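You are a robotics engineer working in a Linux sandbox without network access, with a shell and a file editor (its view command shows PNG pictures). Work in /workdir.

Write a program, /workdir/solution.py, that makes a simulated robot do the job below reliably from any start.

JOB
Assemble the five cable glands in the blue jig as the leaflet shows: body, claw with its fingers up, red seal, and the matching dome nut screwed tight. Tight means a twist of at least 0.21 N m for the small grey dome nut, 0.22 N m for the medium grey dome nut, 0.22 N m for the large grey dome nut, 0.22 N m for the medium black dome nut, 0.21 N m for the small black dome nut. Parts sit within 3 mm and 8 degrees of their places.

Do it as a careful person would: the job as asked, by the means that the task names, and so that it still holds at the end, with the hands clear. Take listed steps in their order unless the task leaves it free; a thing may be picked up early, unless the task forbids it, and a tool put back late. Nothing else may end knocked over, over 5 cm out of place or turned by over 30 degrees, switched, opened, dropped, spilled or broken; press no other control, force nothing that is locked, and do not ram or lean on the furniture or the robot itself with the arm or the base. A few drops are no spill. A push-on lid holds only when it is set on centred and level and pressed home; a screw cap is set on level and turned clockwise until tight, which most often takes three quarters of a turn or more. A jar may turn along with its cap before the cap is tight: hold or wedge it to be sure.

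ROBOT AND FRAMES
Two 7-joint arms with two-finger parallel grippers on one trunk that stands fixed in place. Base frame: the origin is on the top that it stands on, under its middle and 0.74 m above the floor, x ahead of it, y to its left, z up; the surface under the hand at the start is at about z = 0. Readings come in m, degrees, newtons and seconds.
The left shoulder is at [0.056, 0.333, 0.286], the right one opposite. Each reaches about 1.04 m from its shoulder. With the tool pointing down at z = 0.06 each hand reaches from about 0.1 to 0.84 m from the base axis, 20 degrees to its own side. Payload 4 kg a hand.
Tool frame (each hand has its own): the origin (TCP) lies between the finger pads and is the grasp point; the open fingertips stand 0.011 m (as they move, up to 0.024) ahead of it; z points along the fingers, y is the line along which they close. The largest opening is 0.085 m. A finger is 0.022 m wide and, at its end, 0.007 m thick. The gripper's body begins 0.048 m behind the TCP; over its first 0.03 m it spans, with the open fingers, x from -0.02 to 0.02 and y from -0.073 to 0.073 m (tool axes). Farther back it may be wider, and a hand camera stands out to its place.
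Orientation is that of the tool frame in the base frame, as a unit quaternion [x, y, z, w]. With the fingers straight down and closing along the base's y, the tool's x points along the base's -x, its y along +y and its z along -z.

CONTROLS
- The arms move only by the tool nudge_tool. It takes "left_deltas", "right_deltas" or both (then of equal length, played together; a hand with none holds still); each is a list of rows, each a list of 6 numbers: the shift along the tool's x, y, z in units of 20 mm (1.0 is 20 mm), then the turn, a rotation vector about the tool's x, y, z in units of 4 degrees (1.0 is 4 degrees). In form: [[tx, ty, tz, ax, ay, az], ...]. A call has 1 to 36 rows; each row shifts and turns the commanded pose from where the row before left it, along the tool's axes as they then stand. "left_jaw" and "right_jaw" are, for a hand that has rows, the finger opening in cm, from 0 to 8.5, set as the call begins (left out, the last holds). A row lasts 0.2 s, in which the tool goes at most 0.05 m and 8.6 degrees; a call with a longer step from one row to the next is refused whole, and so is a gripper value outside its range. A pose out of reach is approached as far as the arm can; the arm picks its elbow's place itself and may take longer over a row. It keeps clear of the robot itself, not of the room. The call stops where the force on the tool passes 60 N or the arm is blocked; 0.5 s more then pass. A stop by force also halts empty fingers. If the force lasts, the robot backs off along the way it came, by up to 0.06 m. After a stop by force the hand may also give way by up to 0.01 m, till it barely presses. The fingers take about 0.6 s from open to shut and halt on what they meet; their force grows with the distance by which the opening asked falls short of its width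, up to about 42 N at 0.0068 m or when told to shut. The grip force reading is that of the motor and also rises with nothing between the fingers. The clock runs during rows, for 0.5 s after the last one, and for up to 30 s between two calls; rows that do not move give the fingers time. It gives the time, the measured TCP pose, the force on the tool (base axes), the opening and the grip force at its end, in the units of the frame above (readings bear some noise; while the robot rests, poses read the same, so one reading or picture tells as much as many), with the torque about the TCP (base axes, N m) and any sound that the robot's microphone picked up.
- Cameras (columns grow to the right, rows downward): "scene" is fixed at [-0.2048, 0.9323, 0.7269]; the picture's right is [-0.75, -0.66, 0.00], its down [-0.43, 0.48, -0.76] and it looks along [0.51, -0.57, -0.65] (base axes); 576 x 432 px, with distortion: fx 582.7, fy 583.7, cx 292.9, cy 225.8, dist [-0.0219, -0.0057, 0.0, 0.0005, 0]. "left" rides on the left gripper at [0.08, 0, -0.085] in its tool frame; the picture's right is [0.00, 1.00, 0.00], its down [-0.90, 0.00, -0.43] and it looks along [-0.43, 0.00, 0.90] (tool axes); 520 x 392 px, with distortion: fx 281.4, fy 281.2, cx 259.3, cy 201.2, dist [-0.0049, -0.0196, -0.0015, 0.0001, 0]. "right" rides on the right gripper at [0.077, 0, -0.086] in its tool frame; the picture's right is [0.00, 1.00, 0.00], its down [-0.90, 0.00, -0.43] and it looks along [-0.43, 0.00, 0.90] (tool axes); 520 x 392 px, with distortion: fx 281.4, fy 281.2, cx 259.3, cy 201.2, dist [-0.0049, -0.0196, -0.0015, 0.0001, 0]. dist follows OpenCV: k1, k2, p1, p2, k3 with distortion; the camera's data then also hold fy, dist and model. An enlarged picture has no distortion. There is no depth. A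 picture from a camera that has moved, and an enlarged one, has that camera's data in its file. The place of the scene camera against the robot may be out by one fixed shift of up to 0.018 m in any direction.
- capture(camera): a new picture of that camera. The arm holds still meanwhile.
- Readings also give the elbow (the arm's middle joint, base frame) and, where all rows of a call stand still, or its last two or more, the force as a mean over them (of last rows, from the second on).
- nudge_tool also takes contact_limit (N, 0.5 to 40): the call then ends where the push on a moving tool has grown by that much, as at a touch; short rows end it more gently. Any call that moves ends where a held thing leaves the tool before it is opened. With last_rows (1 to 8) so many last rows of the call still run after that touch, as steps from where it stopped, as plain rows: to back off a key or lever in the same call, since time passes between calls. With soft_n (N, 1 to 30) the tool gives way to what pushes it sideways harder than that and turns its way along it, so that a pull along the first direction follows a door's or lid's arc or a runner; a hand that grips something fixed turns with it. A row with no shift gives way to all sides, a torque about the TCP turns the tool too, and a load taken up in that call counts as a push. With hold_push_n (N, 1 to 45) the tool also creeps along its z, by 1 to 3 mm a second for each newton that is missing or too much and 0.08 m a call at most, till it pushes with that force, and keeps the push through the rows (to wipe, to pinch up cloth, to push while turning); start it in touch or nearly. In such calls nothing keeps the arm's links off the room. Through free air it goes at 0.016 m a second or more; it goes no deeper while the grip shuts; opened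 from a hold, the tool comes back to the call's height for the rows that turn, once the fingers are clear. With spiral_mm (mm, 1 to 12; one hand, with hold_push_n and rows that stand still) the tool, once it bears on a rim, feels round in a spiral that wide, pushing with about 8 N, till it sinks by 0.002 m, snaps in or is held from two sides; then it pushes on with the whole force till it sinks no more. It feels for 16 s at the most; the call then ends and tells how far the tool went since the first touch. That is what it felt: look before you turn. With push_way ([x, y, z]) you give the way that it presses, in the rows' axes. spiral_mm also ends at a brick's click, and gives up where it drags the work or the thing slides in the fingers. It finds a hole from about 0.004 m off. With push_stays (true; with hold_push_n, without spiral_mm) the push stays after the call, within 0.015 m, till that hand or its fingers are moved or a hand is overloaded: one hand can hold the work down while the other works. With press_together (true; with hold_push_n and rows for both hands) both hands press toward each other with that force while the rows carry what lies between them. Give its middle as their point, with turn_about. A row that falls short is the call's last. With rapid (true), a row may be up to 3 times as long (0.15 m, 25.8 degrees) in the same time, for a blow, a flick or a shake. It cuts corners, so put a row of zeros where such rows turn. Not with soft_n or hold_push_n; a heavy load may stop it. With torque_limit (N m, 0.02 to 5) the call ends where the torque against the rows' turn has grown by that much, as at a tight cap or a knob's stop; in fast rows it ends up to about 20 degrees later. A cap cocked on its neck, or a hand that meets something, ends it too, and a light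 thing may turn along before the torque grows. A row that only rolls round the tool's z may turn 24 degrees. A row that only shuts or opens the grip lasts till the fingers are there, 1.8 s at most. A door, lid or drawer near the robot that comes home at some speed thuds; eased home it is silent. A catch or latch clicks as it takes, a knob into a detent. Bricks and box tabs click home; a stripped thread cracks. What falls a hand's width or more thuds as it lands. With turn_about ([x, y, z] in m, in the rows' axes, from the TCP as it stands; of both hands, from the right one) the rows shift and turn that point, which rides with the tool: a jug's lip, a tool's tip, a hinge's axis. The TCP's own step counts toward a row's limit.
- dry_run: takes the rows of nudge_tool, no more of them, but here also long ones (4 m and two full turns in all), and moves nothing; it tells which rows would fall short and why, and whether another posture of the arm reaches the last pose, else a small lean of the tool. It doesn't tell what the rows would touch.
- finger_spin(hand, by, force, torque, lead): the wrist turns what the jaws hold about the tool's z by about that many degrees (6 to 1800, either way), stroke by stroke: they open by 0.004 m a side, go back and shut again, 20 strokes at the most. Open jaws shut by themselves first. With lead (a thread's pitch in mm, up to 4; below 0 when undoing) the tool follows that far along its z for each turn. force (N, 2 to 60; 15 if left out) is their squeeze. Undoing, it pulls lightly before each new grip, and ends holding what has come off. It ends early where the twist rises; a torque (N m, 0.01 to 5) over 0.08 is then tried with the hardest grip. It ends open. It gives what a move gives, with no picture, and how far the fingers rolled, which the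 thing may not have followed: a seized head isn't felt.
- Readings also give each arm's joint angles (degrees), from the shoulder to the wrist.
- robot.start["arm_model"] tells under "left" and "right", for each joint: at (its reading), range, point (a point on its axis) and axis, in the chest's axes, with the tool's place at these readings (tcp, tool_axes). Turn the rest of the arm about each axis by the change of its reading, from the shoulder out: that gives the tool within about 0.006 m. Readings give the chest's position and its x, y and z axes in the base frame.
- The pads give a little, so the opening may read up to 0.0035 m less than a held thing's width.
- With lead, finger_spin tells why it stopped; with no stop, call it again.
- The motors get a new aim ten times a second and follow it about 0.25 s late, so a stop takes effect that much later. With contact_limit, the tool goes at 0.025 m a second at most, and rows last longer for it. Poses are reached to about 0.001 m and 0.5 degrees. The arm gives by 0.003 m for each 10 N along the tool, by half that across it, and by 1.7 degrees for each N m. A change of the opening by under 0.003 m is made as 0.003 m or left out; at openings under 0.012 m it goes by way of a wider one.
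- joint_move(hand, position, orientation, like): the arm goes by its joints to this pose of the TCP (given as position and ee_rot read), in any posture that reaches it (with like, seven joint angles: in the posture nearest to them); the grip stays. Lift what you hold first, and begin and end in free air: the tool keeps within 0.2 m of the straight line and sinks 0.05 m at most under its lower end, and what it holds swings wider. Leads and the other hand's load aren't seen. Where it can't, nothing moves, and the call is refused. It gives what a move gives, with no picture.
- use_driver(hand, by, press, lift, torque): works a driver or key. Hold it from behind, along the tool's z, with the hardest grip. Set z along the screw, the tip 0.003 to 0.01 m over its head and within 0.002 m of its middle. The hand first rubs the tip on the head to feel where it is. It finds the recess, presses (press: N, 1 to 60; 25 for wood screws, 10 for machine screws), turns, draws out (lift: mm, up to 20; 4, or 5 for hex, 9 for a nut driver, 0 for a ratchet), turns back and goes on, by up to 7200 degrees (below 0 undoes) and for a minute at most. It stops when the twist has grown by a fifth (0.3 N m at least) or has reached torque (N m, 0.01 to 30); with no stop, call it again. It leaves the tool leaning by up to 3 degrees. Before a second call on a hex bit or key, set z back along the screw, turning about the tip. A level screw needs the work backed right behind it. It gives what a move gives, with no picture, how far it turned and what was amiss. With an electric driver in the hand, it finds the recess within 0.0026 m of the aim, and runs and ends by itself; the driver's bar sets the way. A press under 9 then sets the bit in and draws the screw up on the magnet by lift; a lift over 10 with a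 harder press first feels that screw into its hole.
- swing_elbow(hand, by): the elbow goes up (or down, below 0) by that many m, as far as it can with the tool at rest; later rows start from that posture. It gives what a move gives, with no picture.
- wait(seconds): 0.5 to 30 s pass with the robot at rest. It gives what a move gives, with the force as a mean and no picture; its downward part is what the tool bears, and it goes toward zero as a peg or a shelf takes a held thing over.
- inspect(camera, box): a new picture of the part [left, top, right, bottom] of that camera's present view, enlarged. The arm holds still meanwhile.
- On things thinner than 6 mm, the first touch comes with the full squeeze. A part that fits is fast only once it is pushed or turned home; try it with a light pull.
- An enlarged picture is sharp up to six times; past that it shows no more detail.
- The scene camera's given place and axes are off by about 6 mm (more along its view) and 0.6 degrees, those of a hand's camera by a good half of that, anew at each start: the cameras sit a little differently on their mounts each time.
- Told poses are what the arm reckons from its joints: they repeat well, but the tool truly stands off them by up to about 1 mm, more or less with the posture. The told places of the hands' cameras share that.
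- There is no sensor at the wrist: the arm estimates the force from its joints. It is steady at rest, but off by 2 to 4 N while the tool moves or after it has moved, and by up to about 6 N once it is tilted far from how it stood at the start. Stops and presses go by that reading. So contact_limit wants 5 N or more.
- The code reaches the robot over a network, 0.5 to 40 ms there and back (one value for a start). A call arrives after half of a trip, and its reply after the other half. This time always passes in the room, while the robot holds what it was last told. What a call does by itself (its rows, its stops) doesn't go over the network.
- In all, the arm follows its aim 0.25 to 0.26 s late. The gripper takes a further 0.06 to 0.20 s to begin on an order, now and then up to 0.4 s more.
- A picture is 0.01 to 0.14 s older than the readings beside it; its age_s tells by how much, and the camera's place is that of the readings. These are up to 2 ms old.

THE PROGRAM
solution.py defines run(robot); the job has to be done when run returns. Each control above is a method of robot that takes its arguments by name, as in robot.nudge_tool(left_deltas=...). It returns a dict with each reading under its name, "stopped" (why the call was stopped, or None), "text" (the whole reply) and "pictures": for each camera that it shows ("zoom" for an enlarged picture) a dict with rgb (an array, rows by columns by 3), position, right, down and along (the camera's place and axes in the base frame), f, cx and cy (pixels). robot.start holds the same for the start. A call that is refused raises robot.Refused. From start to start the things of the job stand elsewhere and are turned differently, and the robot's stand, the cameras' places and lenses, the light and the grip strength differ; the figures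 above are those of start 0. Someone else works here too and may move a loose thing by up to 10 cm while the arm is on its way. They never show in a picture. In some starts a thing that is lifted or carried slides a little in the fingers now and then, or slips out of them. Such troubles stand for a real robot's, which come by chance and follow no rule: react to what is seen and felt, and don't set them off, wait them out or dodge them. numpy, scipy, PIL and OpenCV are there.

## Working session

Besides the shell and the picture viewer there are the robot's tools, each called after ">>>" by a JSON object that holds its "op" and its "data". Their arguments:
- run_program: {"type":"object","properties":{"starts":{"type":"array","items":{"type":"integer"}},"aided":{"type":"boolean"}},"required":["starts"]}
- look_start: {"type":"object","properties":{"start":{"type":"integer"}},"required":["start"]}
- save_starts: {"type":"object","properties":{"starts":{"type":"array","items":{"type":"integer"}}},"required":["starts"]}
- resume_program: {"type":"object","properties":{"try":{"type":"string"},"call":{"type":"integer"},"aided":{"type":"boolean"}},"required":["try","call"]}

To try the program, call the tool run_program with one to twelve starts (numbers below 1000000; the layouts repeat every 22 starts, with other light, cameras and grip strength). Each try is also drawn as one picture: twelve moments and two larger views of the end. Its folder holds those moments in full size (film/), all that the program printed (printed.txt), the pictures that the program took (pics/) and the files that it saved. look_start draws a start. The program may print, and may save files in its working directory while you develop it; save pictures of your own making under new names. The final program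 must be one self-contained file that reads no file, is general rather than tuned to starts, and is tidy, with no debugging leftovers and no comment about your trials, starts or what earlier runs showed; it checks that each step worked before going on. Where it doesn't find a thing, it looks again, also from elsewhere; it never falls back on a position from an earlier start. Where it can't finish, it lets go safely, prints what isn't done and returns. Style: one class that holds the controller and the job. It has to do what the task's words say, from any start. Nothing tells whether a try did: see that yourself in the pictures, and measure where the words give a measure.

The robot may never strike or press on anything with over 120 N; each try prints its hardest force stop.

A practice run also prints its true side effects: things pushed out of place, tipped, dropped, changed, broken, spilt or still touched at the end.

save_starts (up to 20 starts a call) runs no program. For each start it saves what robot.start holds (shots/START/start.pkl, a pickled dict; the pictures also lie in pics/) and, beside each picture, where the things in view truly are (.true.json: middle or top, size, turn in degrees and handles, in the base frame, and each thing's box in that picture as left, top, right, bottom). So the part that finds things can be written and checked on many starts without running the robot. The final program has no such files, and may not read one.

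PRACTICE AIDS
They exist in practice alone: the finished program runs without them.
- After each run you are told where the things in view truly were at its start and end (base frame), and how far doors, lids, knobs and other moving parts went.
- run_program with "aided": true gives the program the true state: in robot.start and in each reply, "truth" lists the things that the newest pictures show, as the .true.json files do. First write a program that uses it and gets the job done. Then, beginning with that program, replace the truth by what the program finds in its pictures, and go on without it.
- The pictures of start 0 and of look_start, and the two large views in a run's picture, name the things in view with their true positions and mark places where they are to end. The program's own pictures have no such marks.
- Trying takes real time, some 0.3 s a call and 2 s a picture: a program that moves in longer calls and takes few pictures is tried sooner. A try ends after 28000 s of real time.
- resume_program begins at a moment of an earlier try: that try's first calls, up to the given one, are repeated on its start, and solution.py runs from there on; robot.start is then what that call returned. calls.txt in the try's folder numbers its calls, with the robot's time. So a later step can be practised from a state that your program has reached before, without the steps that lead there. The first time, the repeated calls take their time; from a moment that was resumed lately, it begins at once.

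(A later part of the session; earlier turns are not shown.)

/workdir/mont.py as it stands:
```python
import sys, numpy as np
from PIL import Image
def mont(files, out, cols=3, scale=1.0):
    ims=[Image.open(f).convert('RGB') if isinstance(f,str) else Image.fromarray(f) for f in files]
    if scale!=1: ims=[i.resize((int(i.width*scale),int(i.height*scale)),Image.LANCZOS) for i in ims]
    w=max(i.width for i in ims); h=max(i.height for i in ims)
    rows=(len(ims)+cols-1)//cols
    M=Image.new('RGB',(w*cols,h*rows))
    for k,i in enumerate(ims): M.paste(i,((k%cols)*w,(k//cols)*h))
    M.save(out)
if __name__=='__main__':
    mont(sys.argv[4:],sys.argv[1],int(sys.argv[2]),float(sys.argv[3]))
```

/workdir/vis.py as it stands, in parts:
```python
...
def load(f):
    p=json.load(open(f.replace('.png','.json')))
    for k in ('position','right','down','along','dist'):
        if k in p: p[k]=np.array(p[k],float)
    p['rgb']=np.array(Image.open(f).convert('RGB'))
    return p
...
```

View /workdir/runs/020_start21/film.png

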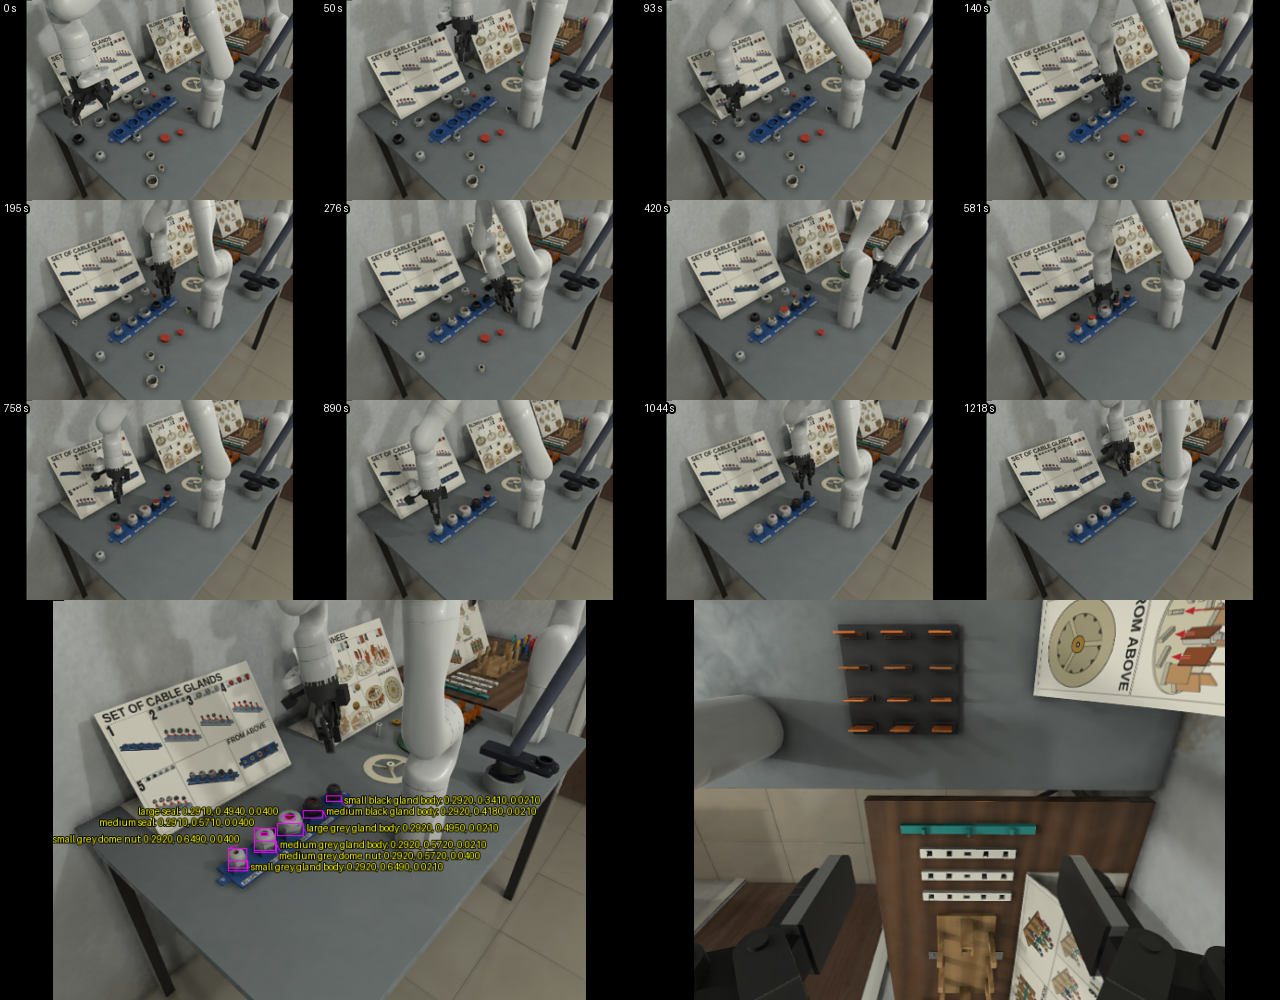

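```bash
cd /workdir && cat > lg.py <<'EOF'
import sys,re
def short(l):
    l=l.replace('np.float64','').replace('np.True_','T').replace('np.False_','F').replace('score ','').replace(', ',',').replace('-0.0,','0,').replace('0.0,','0,')
    l=re.sub(r'stopped in row (\d+) \(left hand\): the (force|torque|twist).*',r'STOP\1',l); l=l.replace(' None','')
    l=re.sub(r'(-?\d+\.\d+)',lambda m:(m.group(1) if abs(float(m.group(1)))<1 and len(m.group(1).split('.')[1])<=2 else '%.1f'%float(m.group(1)) if abs(float(m.group(1)))>=1 else '%.2f'%float(m.group(1))),l) if 'look' not in l and 'LOST' not in l and 'set down' not in l else l
    return l
f=sys.argv[1]; t0=float(sys.argv[2]) if len(sys.argv)>2 else 0; t1=float(sys.argv[3]) if len(sys.argv)>3 else 1e9; skip=sys.argv[4] if len(sys.argv)>4 else '^$'
out=''
for l in open(f'/workdir/runs/{f}/log.txt'):
    l=l.rstrip(); t=float(l.split()[0])
    if not t0<=t<=t1 or re.search(skip,l): continue
    body=short(l.split(None,1)[1].strip())[:200]
    out+=(f'\n{t:.0f} ' if not l.split(' ',1)[1].startswith(' ') else ' | ')+body
print(out)
EOF
python3 lg.py 020_start21 163 1300 'carry|plan|turn |DONE'; python3 lg.py 020_start21 540 680 'refine|held|lower'; grep -c turn runs/020_start21/log.txt
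```

```text
163 look body 0 [0.51,0.229] body0b:0.70 | refine body 0.63 [0.52,-0.62] yaw 0.6 | lower left 0.3 [0.29,0.34] [0.8,1.0,1.0] | grip -0.8 21.6 | refine body 0.61 [-0.54,0.26] yaw 0.1 | held 0.48 [1.2,0,-2.5] [0,2.1,-0.0] w -0.8 | refine pocket 0.71 [-0.00,0.16] yaw 0.0 | lower left 6.3 [0.01,0.23] [-0.7,-1.3,-0.3] STOP5 | held 0.52 [-0.16,0,0.42] [0,0.62,-0.0] w -0.8 | refine pocket 0.68 [0.04,-0.22] yaw 0.0 | lower left 5.4 [0.66,-0.55] [-0.2,0.2,1.2] STOP5 | held 0.51 [-0.06,0,-0.72] [0,0.14,0.0] w -0.8 | refine pocket 0.70 [-0.01,0.15] yaw 0.0 | lower left 5.3 [0.78,-0.80] [1.2,-0.9,0.5] STOP5 | held 0.50 [-0.69,0,-0.21] [0,-0.57,-0.0] w -0.8 | refine pocket 0.70 [-0.24,0.01] yaw 0.0 | lower left 5.8 [0.62,0.30] [-1.5,0.2,1.4] STOP5 | set down [0.431,0.195,0.0] 0.02 | lower left 2.0 [1.0,-0.36] [-1.4,1.3,3.7]
206 look body 0 [0.431,0.195] body0b:0.70 | refine body 0.71 [0.52,-0.77] yaw 2.3 | lower left 0.7 [0.28,-0.58] [2.6,1.9,0.4] | grip -0.8 21.2 | refine body 0.62 [-0.14,-0.64] yaw -0.6 | held 0.58 [0.10,0,0.22] [0,0.05,-0.0] w -1.2 | refine pocket 0.70 [0.46,-0.15] yaw 0.0 | lower left 2.1 [-0.94,0.4] [-0.8,1.4,-1.8] STOP5 | held 0.60 [0.63,0,-0.24] [0,1.8,0.0] w -1.2 | refine pocket 0.71 [-0.16,-0.17] yaw 0.0 | lower left 2.4 [-1.1,0.37] [-0.5,-0.2,6.2] | refine body 0.69 [-0.77,0.19] yaw -0.2 | seated body 0 0.69 off 0.8 tilt [-0.20,0.22,0.21] 0.70
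233 look claw 2 [0.033,0.722] claw2:0.70 claw0:0.66 | refine claw 0.73 [-0.12,-0.11] yaw 0.0 | lower left 0.2 [-0.45,0.11] [-1.2,0.3,2.1] | grip -1.3 20.9 | refine claw 0.56 [-0.85,-0.16] yaw 0.0 | held 0.54 [-0.36,0,-0.25] [0,0.39,-0.0] w -1.3 | refine body 0.78 [0.14,-0.38] yaw -0.3 | lower left -0.2 [-0.14,0.23] [-0.6,0.4,2.3] | refine claw 0.65 [-0.01,-0.05] yaw 0.0 | seated claw 2 0.65 off 0.0 tilt [-0.03,-0.28,0.0] 0.66
252 look claw 1 [0.112,0.647] claw1:0.75 | refine claw 0.73 [0.29,-0.17] yaw 0.0 | lower left -0.5 [-0.26,0.42] [0.5,-0.6,0.9] | grip -0.9 20.8 | refine claw 0.56 [-0.73,-0.39] yaw 0.0 | held 0.60 [-0.17,0,0.06] [0,0.48,0.0] w -0.9 | refine body 0.85 [-0.01,-0.0] yaw -0.1 | lower left -0.7 [0.10,-0.05] [1.6,-0.6,2.8] | refine claw 0.69 [-0.20,-0.07] yaw 0.0 | seated claw 1 0.69 off 0.2 tilt [0.28,-0.01,0.00] 0.69
270 look claw 1 [0.162,0.33] claw1:0.72 | refine claw 0.66 [-0.81,0.19] yaw 0.0 | lower left 0.9 [-0.55,0.49] [-0.7,0.2,0.4] | grip -0.9 20.4 | refine claw 0.53 [-0.44,0.61] yaw 0.0 | set down [0.172,0.615,0.0] 0.008 | lower left 0.4 [-0.81,0.08] [0.3,-0.2,0.1]
289 look claw 1 [0.172,0.615] claw1:0.78 | refine claw 0.74 [0.41,-0.74] yaw 0.0 | lower left -0.1 [-0.01,0.33] [0.8,0.5,1.6] | grip -1.2 20.9 | refine claw 0.57 [-0.50,0.25] yaw 0.0 | held 0.35 [0.26,0,-0.31] [0,0.56,-0.0] w -1.2 | refine body 0.63 [0.14,-0.20] yaw -0.0 | lower left -0.2 [-0.17,0.2] [-2.6,0.8,-0.9] | refine claw 0.64 [0.27,-0.17] yaw 0.0 | seated claw 1 0.64 off 0.3 tilt [0.13,-0.47,0.00] 0.65
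306 look claw 0 [0.489,0.738] claw0:0.72 | refine claw 0.69 [0.52,-0.25] yaw 0.0 | lower left -0.4 [-0.42,-0.09] [0.8,0.5,2.1] | grip -0.4 22.0 | refine claw 0.52 [-0.58,-0.29] yaw 0.0 | held 0.57 [-1.6,0,1.5] [0,0.29,-0.0] w -0.4 | refine body 0.84 [0.26,-0.30] yaw -0.0 | lower left 4.9 [0.43,-0.03] [1.0,1.6,1.6] STOP3 | held 0.53 [-0.01,0,0.10] [0,-0.12,0.0] w -0.4 | refine body 0.82 [0,0.27] yaw 0.0 | lower left 5.1 [-0.17,0.71] [-1.0,0.9,0.7] STOP3 | held 0.56 [0.93,0,-1.2] [0,0.10,-0.0] w -0.4 | refine body 0.84 [-0.03,0.01] yaw 0.0 | lower left -0.9 [0.06,0.11] [1.8,0.4,1.0] | refine claw 0.62 [0.06,0.67] yaw 0.0 | seated claw 0 0.62 off 0.7 tilt [0.66,0.30,-0.02] 0.62
335 look claw 0 [0.043,0.662] claw0:0.74 | refine claw 0.65 [0.15,-0.33] yaw 0.0 | lower left 0.3 [-0.14,-0.41] [-0.8,0.3,1.4] | grip -0.8 21.6 | refine claw 0.54 [-0.55,-0.62] yaw 0.0 | held 0.47 [-0.33,0,0.45] [0,0.73,-0.0] w -0.8 | refine body 0.64 [0.29,0.11] yaw -0.2 | lower left 5.2 [1.1,-0.8] [-0.1,0.4,-0.5] STOP3 | held 0.29 [-1.9,0,2.3] [0,3.8,-0.0] w -0.8 | refine body 0.67 [0.56,-0.67] yaw 0.1 | lower left 4.6 [0.84,0.16] [0.9,0.4,1.3] STOP3 | held 0.43 [0.03,0,0.10] [0,-0.21,-0.0] w -0.8 | refine body 0.69 [0.12,0.24] yaw 0.4 | lower left 4.4 [0.61,0.03] [-0.4,0,0.9] STOP3 | held 0.31 [0.19,0,-0.27] [0,0.60,-0.0] w -0.8 | refine body 0.67 [-0.10,-0.07] yaw -0.1 | lower left 4.2 [-0.09,0.00] [0.7,2.6,-0.2] STOP3 | set down [0.431,0.195,0.0] 0.041 | lower left -0.3 [-0.30,0.01] [0.7,2.1,0.2]
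372 look claw 0 [0.431,0.195] claw0:0.71 | refine claw 0.54 [-0.59,-0.26] yaw 0.0 | lower left 0.0 [-0.31,-0.29] [0.4,1.1,0.3] | grip -0.4 21.5 | refine claw 0.57 [-0.42,-0.66] yaw 0.0 | held 0.39 [0.61,0,-0.91] [0,0.57,-0.0] w -0.4 | refine body 0.68 [0.01,0.08] yaw -0.0 | lower left -0.2 [0.06,0.04] [1.3,1.7,1.1] | refine claw 0.51 [-0.52,0.37] yaw 0.0 | seated claw 0 0.51 off 0.6 tilt [1.3,-0.49,-0.01] 0.54
393 look seal 2 [0.128,0.544] seal2:0.88 seal1:0.87 | refine seal 0.86 [-0.05,-1.1] yaw 0.0 | lower left 0.4 [0.32,-0.17] [0.3,-0.9,3.5] | grip -1.3 12.4 | refine seal 0.70 [-0.52,-0.26] yaw 0.0 | held 0.68 [-0.01,0,-0.09] [0,1.2,-0.0] w -1.3 | refine claw 0.68 [0.03,-0.02] yaw 0.0 | lower left 0.9 [0.15,-0.33] [-1.2,0.6,1.6] | refine seal 0.83 [0.87,-0.52] yaw 0.0 | seated seal 2 0.83 off 1.0 tilt [0.38,-1.4,0.02] 0.83
420 look seal 1 [0.113,0.206] seal1:0.93 seal0:0.88 | refine seal 0.84 [-0.40,0.25] yaw 0.0 | lower left 0.4 [0.16,0.18] [0.5,0.2,4.1] | grip -0.9 12.3 | refine seal 0.61 [-1.2,1.1] yaw 0.0 | set down [0.431,0.195,0.0] 0.062 | lower left 0.5 [0.18,0.26] [-3.1,1.5,0.9]
450 look seal 1 [0.431,0.195] seal1:0.91 | refine seal 0.87 [-0.33,0.21] yaw 0.0 | lower left -0.6 [-0.54,0.24] [-0.3,-1.1,3.3] | grip -0.9 12.4 | refine seal 0.70 [-0.95,0.23] yaw 0.0 | held 0.50 [-1.6,0,-0.39] [0,-10.3,0.0] w -1.6 | refine claw 0.70 [0.04,0.01] yaw 0.0 | lower left -0.0 [0.11,-0.38] [-1.8,-1.6,5.5] | refine seal 0.60 [-1.4,-1.1] yaw 0.0 | seated seal 1 0.60 off 1.8 tilt [-2.6,5.6,-0.17] 0.59
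470 look seal 1 [0.1,0.475] seal1:0.86 | refine seal 0.84 [0.55,-0.57] yaw 0.0 | lower left 0.4 [-0.24,-0.71] [-1.5,0.3,1.6] | grip -1.6 12.6 | refine seal 0.71 [-0.99,-1.2] yaw 0.0 | held 0.64 [-0.47,0,0.40] [0,1.6,0.0] w -1.6 | refine claw 0.65 [-0.08,0.20] yaw 0.0 | lower left 0.2 [-0.28,-0.68] [-1.8,1.5,0.3] | refine seal 0.78 [0.45,-0.71] yaw 0.0 | seated seal 1 0.78 off 0.8 tilt [0.36,-2.1,-0.01] 0.78
487 look seal 0 [0.366,0.352] seal0:0.91 | refine seal 0.89 [-0.64,-0.54] yaw 0.0 | lower left 0.6 [-0.35,-0.02] [1.5,1.1,-0.3] | grip -1.1 12.6 | refine seal 0.70 [-0.67,0.13] yaw 0.0 | held 0.49 [1.0,0,-1.1] [0,0.58,-0.0] w -1.1 | refine claw 0.70 [0.21,-0.02] yaw 0.0 | lower left -0.1 [-0.41,0.14] [0.5,1.9,2.1] | refine seal 0.86 [-0.29,0.27] yaw 0.0 | seated seal 0 0.86 off 0.4 tilt [1.4,-1.8,-0.04] 0.86
508 look seal 0 [0.14,0.153] seal0:0.92 | refine seal 0.86 [-0.32,0.51] yaw 0.0 | lower left 0.2 [-0.42,0.17] [-0.2,-1.2,1.0] | grip -0.8 12.6 | refine seal 0.54 [-0.83,0.70] yaw 0.0 | held 0.51 [0.15,0,-1.1] [0,-0.37,-0.0] w -0.8 | refine claw 0.67 [0.22,-0.00] yaw 0.0 | lower left 0.3 [-0.10,-0.32] [-0.8,1.0,0.5] | refine seal 0.80 [-0.10,-0.24] yaw 0.0 | seated seal 0 0.80 off 0.3 tilt [-0.23,0.15,0.02] 0.80
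525 look nut 2 [0.451,0.467] nut2:0.91 | refine nut 0.80 [-0.69,0.44] yaw 0.1 | lower left 0.4 [0.01,-0.47] [0.6,1.1,-1.0] | grip 0.2 21.4 | refine nut 0.67 [-0.24,-0.40] yaw -0.3 | held 0.68 [-0.72,0,0.05] [0,-0.17,-0.0] w 0.2 | refine body 0.77 [0.26,0.21] yaw 0.0 | lower left 0.2 [-0.32,-0.22] [-1.1,1.0,-0.9] | refine nut 0.80 [-0.38,-0.57] yaw 0.1 | seated nut 2 0.80 off 0.7 tilt [-0.16,0.05,-0.07] 0.80 | stroke ((2.0),0,(-210.0),180) | lower left -0.3 [0.12,0.23] [0.2,-0.3,0.5] | refine nut 0.87 [-0.24,0.14] yaw 0.6
640 look nut 1 [0.427,0.361] nut1:0.81 | refine nut 0.73 [-0.14,-0.48] yaw -2.1 | lower left 0.1 [-0.72,-0.26] [1.7,-1.3,1.2] | grip 0.2 21.5 | refine nut 0.74 [0.22,-0.62] yaw 0.4 | held 0.50 [1.2,0,-1.5] [0,2.6,-0.0] w 0.2 | refine body 0.76 [0.35,-0.02] yaw -0.9 | lower left 2.0 [0.69,0.66] [-0.3,0.3,6.6] | refine nut 0.76 [-1.1,-0.65] yaw 0.4 | seated nut 1 0.76 off 1.3 tilt [-0.09,-0.03,-0.37] 0.74 | stroke ((2.2),0,(105.3),180) | lower left -0.2 [0.20,-0.10] [-0.3,0.4,-0.5] | refine nut 0.80 [0.56,0.17] yaw 0.3
758 look nut 1 [0.386,0.596] nut1b:0.71 | refine nut 0.75 [-0.21,-0.66] yaw -0.8 | lower left 0.0 [-0.45,-0.12] [-0.5,0.4,4.0] | grip 0.2 21.1 | refine nut 0.64 [-0.16,0.29] yaw -0.1 | held 0.70 [-0.70,0,0.55] [0,-0.14,-0.0] w 0.2 | refine body 0.58 [-0.02,0.12] yaw -0.0 | lower left 0.4 [-0.04,-0.53] [1.6,-0.4,3.4] | refine nut 0.79 [-0.21,-0.9] yaw 0.2 | seated nut 1 0.79 off 0.9 tilt [-0.01,-0.66,-0.21] 0.79 | stroke ((2.5),0,(135.2),180) | lower left -0.6 [-0.24,-0.21] [-0.5,-0.8,2.3] | refine nut 0.76 [0.28,0.21] yaw 0.1
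873 look nut 0 [0.251,0.775] nut0:0.80 | refine nut 0.70 [0.13,-0.07] yaw 1.5 | lower left -0.7 [0.04,-0.01] [1.3,1.5,1.5] | grip -0.1 22.1 | refine nut 0.72 [-0.52,-0.10] yaw 0.1 | held 0.78 [0.60,0,0.18] [0,-0.11,-0.0] w -0.1 | refine body 0.77 [-0.05,0.62] yaw 0.1 | lower left 0.5 [-0.42,-0.52] [0,-0.2,2.5] | refine nut 0.76 [-0.32,-0.37] yaw 0.1 | seated nut 0 0.76 off 0.5 tilt [0.14,-0.08,-0.12] 0.76 | stroke ((2.0),0,(120.1),180) | lower left -0.1 [-0.04,0.09] [1.3,2.8,0.8] | refine nut 0.81 [-0.04,-0.21] yaw 1.1
1024 survey nut0b(0.36,0.26):0.69
1024 furniture [[[0.18,-0.61,-1.0],[0.38,-0.36,0.27]],[[0.21,-0.22,-1.0],[0.41,0.22,0.27]],[[0.21,-0.57,-1.0],[0.42,-0.39,0.27]],[[0.27,-0.19,-1.0],[0.47,-0.06,0.27]]] [(array([ 0.27,-0.09]),0.08),(array([
1028 look nut 0 [0.359,0.255] nut0b:0.67 | refine nut 0.77 [-0.07,0.51] yaw 2.4 | lower left 0.3 [-0.18,0.07] [1.2,1.6,1.3] | grip -0.1 21.9 | refine nut 0.65 [-0.43,-0.16] yaw 0.0 | held 0.71 [-0.23,0,-0.24] [0,-0.57,-0.0] w -0.1 | refine body 0.61 [-0.07,-0.01] yaw -0.2 | lower left 0.4 [-0.49,-0.25] [0.3,2.9,0.4] | refine nut 0.77 [-0.16,-0.01] yaw -0.1 | seated nut 0 0.77 off 0.2 tilt [-0.35,-1.8,0.08] 0.77 | stroke ((3.2),-12,(59.9),120) | lower left 0.6 [-0.15,-0.58] [1.4,1.9,3.8] | refine nut 0.77 [-0.23,0.0] yaw 0.3
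 | seated nut 2 0.80 off 0.7 tilt [-0.16,0.05,-0.07] 0.80 | stroke ((2.0),0,(-210.0),180) | turn 180 w 0.2 z -0.1 [0.62,0.03] [1.2,3.4,5.2] -0.05 [-67,34,-43,134,51,29,12] | turn 360 w 0.2 z -0.7 [0.42,0.13] [2.6,-0.1,-0.5] -0.25 [-62,31,-34,135,43,25,21] | turn 540 w 0.2 z -0.8 [0.52,0.33] [2.1,0,-3.0] -0.06 [-59,30,-31,135,40,24,24] | turn 720 w 0.2 z -1.2 [-0.28,0.23] [2.0,3.0,-0.2] -0.06 [-58,30,-30,135,40,22,25] | turn 900 w 0.2 z -0.7 [0.02,0.03] [3.6,1.6,-1.9] -0.06 [-59,31,-31,135,41,23,24] | turn 1080 w 0.2 z -1.3 [-0.38,0.03] [2.4,1.5,-0.6] -0.1 [-58,30,-29,135,41,22,24] | turn 1260 w 0.2 z -0.8 [0.32,-0.07] [2.5,0,-0.1] -0.09 [-59,31,-30,135,42,23,23] | turn 1440 w 0.5 z -1.4 [0.12,0.43] [2.7,2.5,0.1] -0.06 [-58,31,-29,135,41,22,23] | turn 1470 w 0.5 z -2.1 [-0.38,0.43] [1.2,-0.8,-2.1] -0.04 [-29,27,9,136,-14,18,-70] STOP5 | turn 1471 w 0.2 z 0.1 [-0.18,0.83] [0.6,-0.6,0.3] -0.05 [-29,27,9,136,-13,18,-69] STOP2
638 DONE nut 2 False
640 look nut 1 [0.427,0.361] nut1:0.81 | plan ('0.04',0.01,T,0) | grip 0.2 21.5 | carry 0 1 9 gap 0.01 | seated nut 1 0.76 off 1.3 tilt [-0.09,-0.03,-0.37] 0.74 | stroke ((2.2),0,(105.3),180) | turn 180 w 0.2 z 0.1 [1.2,0.7] [2.8,2.2,4.8] -0.08 [-79,38,-45,126,49,35,73]
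56
```

```bash
cd /workdir && for s in 0 8 21; do grep adjust runs/020_start$s/log.txt | tail -1; grep " grip " runs/020_start$s/log.txt | awk '{printf "%s/%s ", $3,$4}'; echo; done; sed -n 56,75p runs/020_start21/calls.txt | cut -c1-150; python3 lg.py 020_start8 70 330 'carry|plan|turn |DONE|survey|furn'
```

```text
32 adjust [1.6, 7.42, 10.12] [0.141, -0.282, -0.133] [0.292, 0.396] 0.021
-0.5/24.7 -1.0/24.4 -1.0/24.3 -1.0/24.2 -0.8/24.0 -0.4/24.2 -1.4/20.5 -1.4/20.3 -1.0/20.4 -1.4/21.2 -1.4/20.5 -1.4/20.7 -1.4/20.2 -1.4/20.5 -0.6/19.2 -0.8/16.5 -0.4/19.4 -1.8/19.9 -1.4/19.6 -1.2/20.0 -1.2/20.2 -1.2/20.1 -1.2/20.5 -1.2/19.9 -1.2/20.5 0.0/41.4 0.0/41.5 -0.2/41.3 
34 adjust [5.01, 0.63, 2.62] [-0.314, -0.124, -0.242] [0.293, 0.295] 0.098
-0.4/24.9 -0.4/25.7 -1.2/28.4 -1.2/24.9 -0.5/31.9 -0.9/25.1 -0.6/20.0 -0.5/20.6 -0.5/20.3 -0.2/20.2 -0.2/20.4 -1.8/22.9 -1.6/25.1 -1.6/21.9 -1.8/26.9 -1.8/24.1 -1.4/26.7 -0.6/26.2 0.2/41.0 0.2/40.9 -0.3/41.2 
31 adjust [4.94, -2.08, 4.86] [-0.193, 0.719, -0.12] [0.291, 0.495] -0.022
-0.5/21.0 -1.0/21.3 -1.0/21.2 -0.8/21.1 -0.8/21.6 -0.8/21.2 -1.3/20.9 -0.9/20.8 -0.9/20.4 -1.2/20.9 -0.4/22.0 -0.8/21.6 -0.4/21.5 -1.3/12.4 -0.9/12.3 -0.9/12.4 -1.6/12.6 -1.1/12.6 -0.8/12.6 0.2/21.4 0.2/21.5 0.2/21.1 -0.1/22.1 -0.1/21.9 
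56 75.1 s joint_move
57 75.1 s inspect
58 76.7 s joint_move
59 77.6 s nudge_tool
60 77.6 s inspect
61 78.4 s nudge_tool
62 80.0 s nudge_tool
63 81.5 s nudge_tool
64 81.5 s inspect
65 83.6 s nudge_tool
66 83.6 s inspect
67 83.7 s inspect
68 84.7 s nudge_tool
69 85.5 s nudge_tool
70 87.0 s nudge_tool
71 87.9 s nudge_tool
72 89.0 s nudge_tool
73 89.0 s inspect
74 91.5 s joint_move
75 91.5 s inspect

78 look body 2 [0.019,0.209] body2:0.84 | refine body 0.76 [-0.11,-0.68] yaw -0.1 | lower left -0.3 [0.11,-0.06] [2.0,0.4,0.9] | grip -0.4 24.9 | refine body 0.69 [0.97,-0.36] yaw 0.3 | set down [0.153,0.095,0.0] 0.002 | lower left 0.3 [-0.06,0.04] [0.3,1.1,2.2]
95 look body 2 [0.153,0.095] body2:0.88 seal0:0.92 | refine body 0.75 [0.56,-0.41] yaw 0.2 | lower left -0.1 [0.20,0.03] [0.4,-0.3,1.5] | grip -0.4 25.7 | refine body 0.62 [0.47,0.39] yaw 0.4 | held 0.60 [-1.6,0,2.2] [0,-0.75,0.0] w -0.4 | refine pocket 0.71 [0.07,0.07] yaw 0.0 | lower left 2.3 [-0.87,-0.43] [-0.2,-1.3,8.1] | refine body 0.48 [2.6,-0.34] yaw -0.2 | seated body 2 0.48 off 2.6 tilt [1.6,-11.1,0.27] 0.59
117 look body 1 [0.165,0.562] body1:0.89 | refine body 0.76 [-0.39,-0.24] yaw 0.3 | lower left -0.1 [-0.25,-0.11] [2.7,0,1.0] | grip -1.2 28.4 | refine body 0.66 [0.47,-0.27] yaw 0.5 | held 0.58 [0.47,0,-1.0] [0,-0.42,0.0] w -1.2 | refine pocket 0.71 [0.07,0.02] yaw 0.0 | lower left 0.2 [-0.05,-0.33] [1.7,-0.7,2.0] | refine body 0.74 [-0.04,0.01] yaw 0.0 | seated body 1 0.74 off 0.0 tilt [-0.19,-0.28,-0.02] 0.74
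136 look body 1 [0.238,0.08] body1b:0.77 | refine body 0.65 [0.08,-1.0] yaw -1.8 | lower left -0.5 [-0.37,-0.04] [1.6,-0.4,1.7] | grip -1.2 24.9 | refine body 0.64 [0.39,0.14] yaw -0.2 | held 0.50 [-1.5,0,2.6] [0,0.03,-0.0] w -1.2 | refine pocket 0.75 [-0.20,-0.04] yaw 0.0 | lower left 2.1 [0.02,-0.26] [0.8,-0.6,7.9] | refine body 0.66 [0.07,-0.39] yaw -0.0 | seated body 1 0.66 off 0.4 tilt [-0.33,-0.96,0.03] 0.66
154 look body 0 [0.403,0.23] body0:0.83 | refine body 0.69 [-0.05,-0.40] yaw 3.3 | lower left -0.6 [0.38,0.12] [1.0,0,0.3] | grip -0.5 31.9 | refine body 0.66 [0.28,0.02] yaw -0.5 | held 0.54 [-1.7,0,3.5] [0,1.0,0.0] w -0.5 | refine pocket 0.77 [0.09,0.01] yaw 0.0 | lower left 1.5 [-0.39,-0.12] [-0.1,0.2,5.3] | refine body 0.70 [-0.44,-0.08] yaw 0.9 | seated body 0 0.70 off 0.4 tilt [-0.39,0.29,-0.87] 0.71
172 look body 0 [0.201,0.208] body0b:0.68 | refine body 0.72 [0.50,-0.12] yaw -1.8 | lower left 0.1 [0.30,-0.01] [1.0,0.2,0.6] | grip -0.9 25.1 | refine body 0.66 [-0.02,0.62] yaw -0.1 | held 0.69 [-0.16,0,0.58] [0,0.18,-0.0] w -0.9 | refine pocket 0.71 [-0.62,0.04] yaw 0.0 | lower left 0.7 [-1.4,0.75] [-0.1,0.4,0.8] | refine body 0.72 [-0.01,0.00] yaw -1.1 | seated body 0 0.72 off 0.0 tilt [-0.24,0.45,1.1] 0.71
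190 look claw 2 [0.39,0.33] claw2:0.75 | refine claw 0.69 [-0.09,0.15] yaw 0.0 | lower left -0.3 [-0.22,0.20] [1.5,-0.7,-0.1] | grip -0.6 20.0 | refine claw 0.64 [-0.44,0.03] yaw 0.0 | held 0.57 [0.04,0,-0.07] [0,0.15,0.0] w -0.6 | refine body 0.41 [-0.06,-0.35] yaw 1.8 | lower left 3.8 [-0.09,0.57] [0.1,0.7,1.9] STOP3 | held 0.15 [4.1,0,2.5] [0,-3.2,0.0] w -0.6 | refine body 0.41 [-1.6,0.04] yaw -1.8 | lower left 0.2 [0.61,-0.48] [1.8,0.1,1.6] | refine claw 0.33 [0.31,0.25] yaw 0.0 | seated claw 2 0.33 off 0.0 tilt [-0.86,8.8,0.13] 0.40
212 look claw 1 [0.447,0.534] claw1:0.75 claw0:0.66 | refine claw 0.68 [-0.20,0.05] yaw 0.0 | lower left -0.9 [-0.05,-0.06] [0.8,-0.4,2.0] | grip -0.5 20.6 | refine claw 0.60 [-0.29,-0.65] yaw 0.0 | held 0.58 [0.66,0,-0.16] [0,0.21,0.0] w -0.5 | refine body 0.64 [-0.16,0.30] yaw -0.8 | lower left 0.0 [-0.06,0.01] [1.2,-0.2,1.7] | refine claw 0.57 [0.52,0.07] yaw 0.0 | seated claw 1 0.57 off 0.5 tilt [0.23,-0.18,-0.00] 0.57
228 look claw 1 [0.381,0.414] claw1:0.76 claw0:0.61 | refine claw 0.72 [-0.21,-0.06] yaw 0.0 | lower left -0.7 [0.41,-0.17] [0.9,-0.5,1.0] | grip -0.5 20.3 | refine claw 0.67 [-0.15,-0.49] yaw 0.0 | held 0.52 [0.38,0,-0.80] [0,-0.02,0.0] w -0.5 | refine body 0.67 [-0.05,-0.12] yaw 0.0 | lower left -0.3 [-0.42,0.07] [0.5,0.9,1.2] | refine claw 0.67 [0.10,0.13] yaw 0.0 | seated claw 1 0.67 off 0.2 tilt [0.11,-0.41,0.00] 0.68
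245 look claw 0 [0.428,0.46] claw0:0.71 | refine claw 0.70 [-0.33,-0.36] yaw 0.0 | lower left -0.2 [-0.08,0.05] [0.6,0.1,1.5] | grip -0.2 20.2 | refine claw 0.55 [0.15,-0.34] yaw 0.0 | held 0.52 [-0.39,0,0.81] [0,0.30,-0.0] w -0.2 | refine body 0.76 [0.06,-0.02] yaw -0.4 | lower left -0.6 [0.10,0.27] [1.5,0,2.1] | refine claw 0.57 [-0.08,0.06] yaw 0.0 | seated claw 0 0.57 off 0.1 tilt [1.1,0.05,-0.0] 0.62
261 look claw 0 [0.36,0.481] nut1b:0.69 claw0:0.65 | refine claw 0.63 [0.03,-0.34] yaw 0.0 | lower left -0.4 [-0.46,0.22] [1.8,0.8,0.4] | grip -0.2 20.4 | refine claw 0.57 [-0.35,-0.29] yaw 0.0 | held 0.34 [3.4,0,-4.6] [0,0.47,-0.0] w -0.2 | refine body 0.73 [0.30,0.06] yaw 0.5 | lower left 7.2 [0.78,-1.3] [2.0,-0.6,2.2] STOP3 | held 0.17 [4.8,0,7.0] [0,11.1,-0.0] w -0.6 | refine body 0.74 [-0.10,0.01] yaw 0.4 | lower left 1.3 [-0.62,1.3] [-0.4,-1.0,4.8] | refine claw 0.40 [-1.8,1.1] yaw 0.0 | seated claw 0 0.40 off 2.1 tilt [10.3,3.7,-0.34] 0.48
284 look seal 2 [0.547,-0.016] seal2:0.86 | refine seal 0.89 [0.38,-0.14] yaw 0.0 | lower left 0.2 [0.32,-0.19] [1.2,-1.1,1.1] | grip -1.8 22.9 | refine seal 0.67 [0.99,-0.75] yaw 0.0 | held 0.68 [1.3,0,-0.15] [0,1.0,0.0] w -1.8 | refine claw 0.39 [0.57,0.02] yaw 0.0 | lower left 2.7 [-0.18,-0.09] [-0.8,-1.6,2.4] STOP3 | held 0.57 [2.3,0,-0.11] [0,14.6,0.0] w -1.8 | refine claw 0.32 [1.9,0.22] yaw 0.0 | lower left 13.1 [-0.37,-0.45] [0,-1.5,1.0] STOP3 | held 0.28 [-2.5,0,-4.4] [0,4.4,-0.0] w -1.8 | refine claw 0.28 [1.5,-0.29] yaw 0.0 | lower left 10.7 [-0.58,0.59] [-0.5,1.6,2.1] STOP3 | held 0.31 [-3.2,0,3.9] [0,-10.8,0.0] w -1.8 | refine claw 0.19 [1.1,-0.86] yaw 0.0 | lower left 8.1 [-0.83,0.70] [0.7,-0.1,1.1] STOP3 | set down [0.393,0.295,0.0] 0.032 | lower left 27.2 [1.6,-1.1] [1.6,0,4.8] STOP3
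327 look seal 2 [0.393,0.295] body1b:0.56
```

```bash
cd /workdir && cat > pl.py <<'EOF'
import sys,re,glob
from mont import mont
run=sys.argv[1]; t0,t1=float(sys.argv[2]),float(sys.argv[3])
import json
F=[]
for f in sorted(glob.glob(f'/workdir/runs/{run}/pics/*.png')):
    j=json.load(open(f.replace('.png','.json'))); t=j.get('time_s',j.get('t'))
    if t is not None and t0<=t<=t1: F.append(f); print(f.split('/')[-1],t,end='; ')
mont(F,'/tmp/m.png',int(sys.argv[4]) if len(sys.argv)>4 else 4,float(sys.argv[5]) if len(sys.argv)>5 else 0.8)
EOF
cat runs/020_start8/pics/$(ls runs/020_start8/pics | grep zoom.json | sed -n 40p); echo; ls runs/020_start8/pics | grep zoom.png | sed -n 28,70p | tr '\n' ' '; grep inspect runs/020_start8/calls.txt | sed -n 28,70p | awk '{printf "%s:%s ",$1,$2}'
```

```text
{"position": [0.3427, 0.3899, 0.1606], "right": [0.3331, -0.9429, -0.0009], "down": [-0.7482, -0.2648, 0.6083], "along": [-0.5738, -0.202, -0.7937], "f": 707.7, "cx": 256.9, "cy": 103.4, "age_s": 0.041}
069_zoom.png 073_zoom.png 077_zoom.png 086_zoom.png 089_zoom.png 094_zoom.png 097_zoom.png 098_zoom.png 105_zoom.png 107_zoom.png 111_zoom.png 115_zoom.png 118_zoom.png 119_zoom.png 125_zoom.png 128_zoom.png 131_zoom.png 135_zoom.png 138_zoom.png 139_zoom.png 145_zoom.png 148_zoom.png 151_zoom.png 155_zoom.png 158_zoom.png 159_zoom.png 165_zoom.png 168_zoom.png 171_zoom.png 175_zoom.png 178_zoom.png 179_zoom.png 185_zoom.png 187_zoom.png 191_zoom.png 195_zoom.png 197_zoom.png 198_zoom.png 204_zoom.png 205_zoom.png 211_zoom.png 213_zoom.png 217_zoom.png 59:77.7 62:80.5 66:84.6 73:95.2 76:98.5 80:102.6 82:106.8 83:106.9 89:112.7 91:117.3 94:120.3 98:123.8 100:126.7 101:126.8 107:132.1 109:136.5 112:139.4 116:143.4 118:146.1 119:146.2 125:151.9 127:153.8 130:156.8 134:160.3 136:163.3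 137:163.5 143:169.2 145:172.6 148:175.7 152:179.8 154:181.9 155:182.0 161:187.4 163:190.1 166:193.5 170:197.3 172:199.7 173:199.8 178:204.1 179:204.2 185:209.1 187:211.6 190:214.9 
```

```bash
cd /workdir && cat > pl.py <<'EOF'
import sys,glob
from mont import mont
def pics(run):
    T=[float(l.split()[1]) for l in open(f'/workdir/runs/{run}/calls.txt') if l.split()[-1] in('inspect','capture')]
    F=[f for f in sorted(glob.glob(f'/workdir/runs/{run}/pics/*.png'),key=lambda f:int(f.split('/')[-1].split('_')[0])) if '/000_' not in f]
    return list(zip(T,F))
if __name__=='__main__':
    run=sys.argv[1]; sel=[]
    for r in sys.argv[2].split(','):
        t0,t1=map(float,r.split('-')); sel+=[(t,f) for t,f in pics(run) if t0<=t<=t1]
    print([(t,f.split('/')[-1][:-4]) for t,f in sel])
    mont([f for _,f in sel],'/tmp/m.png',int(sys.argv[3]) if len(sys.argv)>3 else 4,float(sys.argv[4]) if len(sys.argv)>4 else 0.8)
EOF
python3 pl.py 020_start8 102-113,160-163.4,267-271.3,291-297 4 0.8
```

```text
[(102.6, '094_zoom'), (106.8, '097_zoom'), (106.9, '098_zoom'), (112.7, '105_zoom'), (160.3, '155_zoom'), (163.3, '158_zoom'), (267.8, '279_zoom'), (293.3, '302_zoom')]
```

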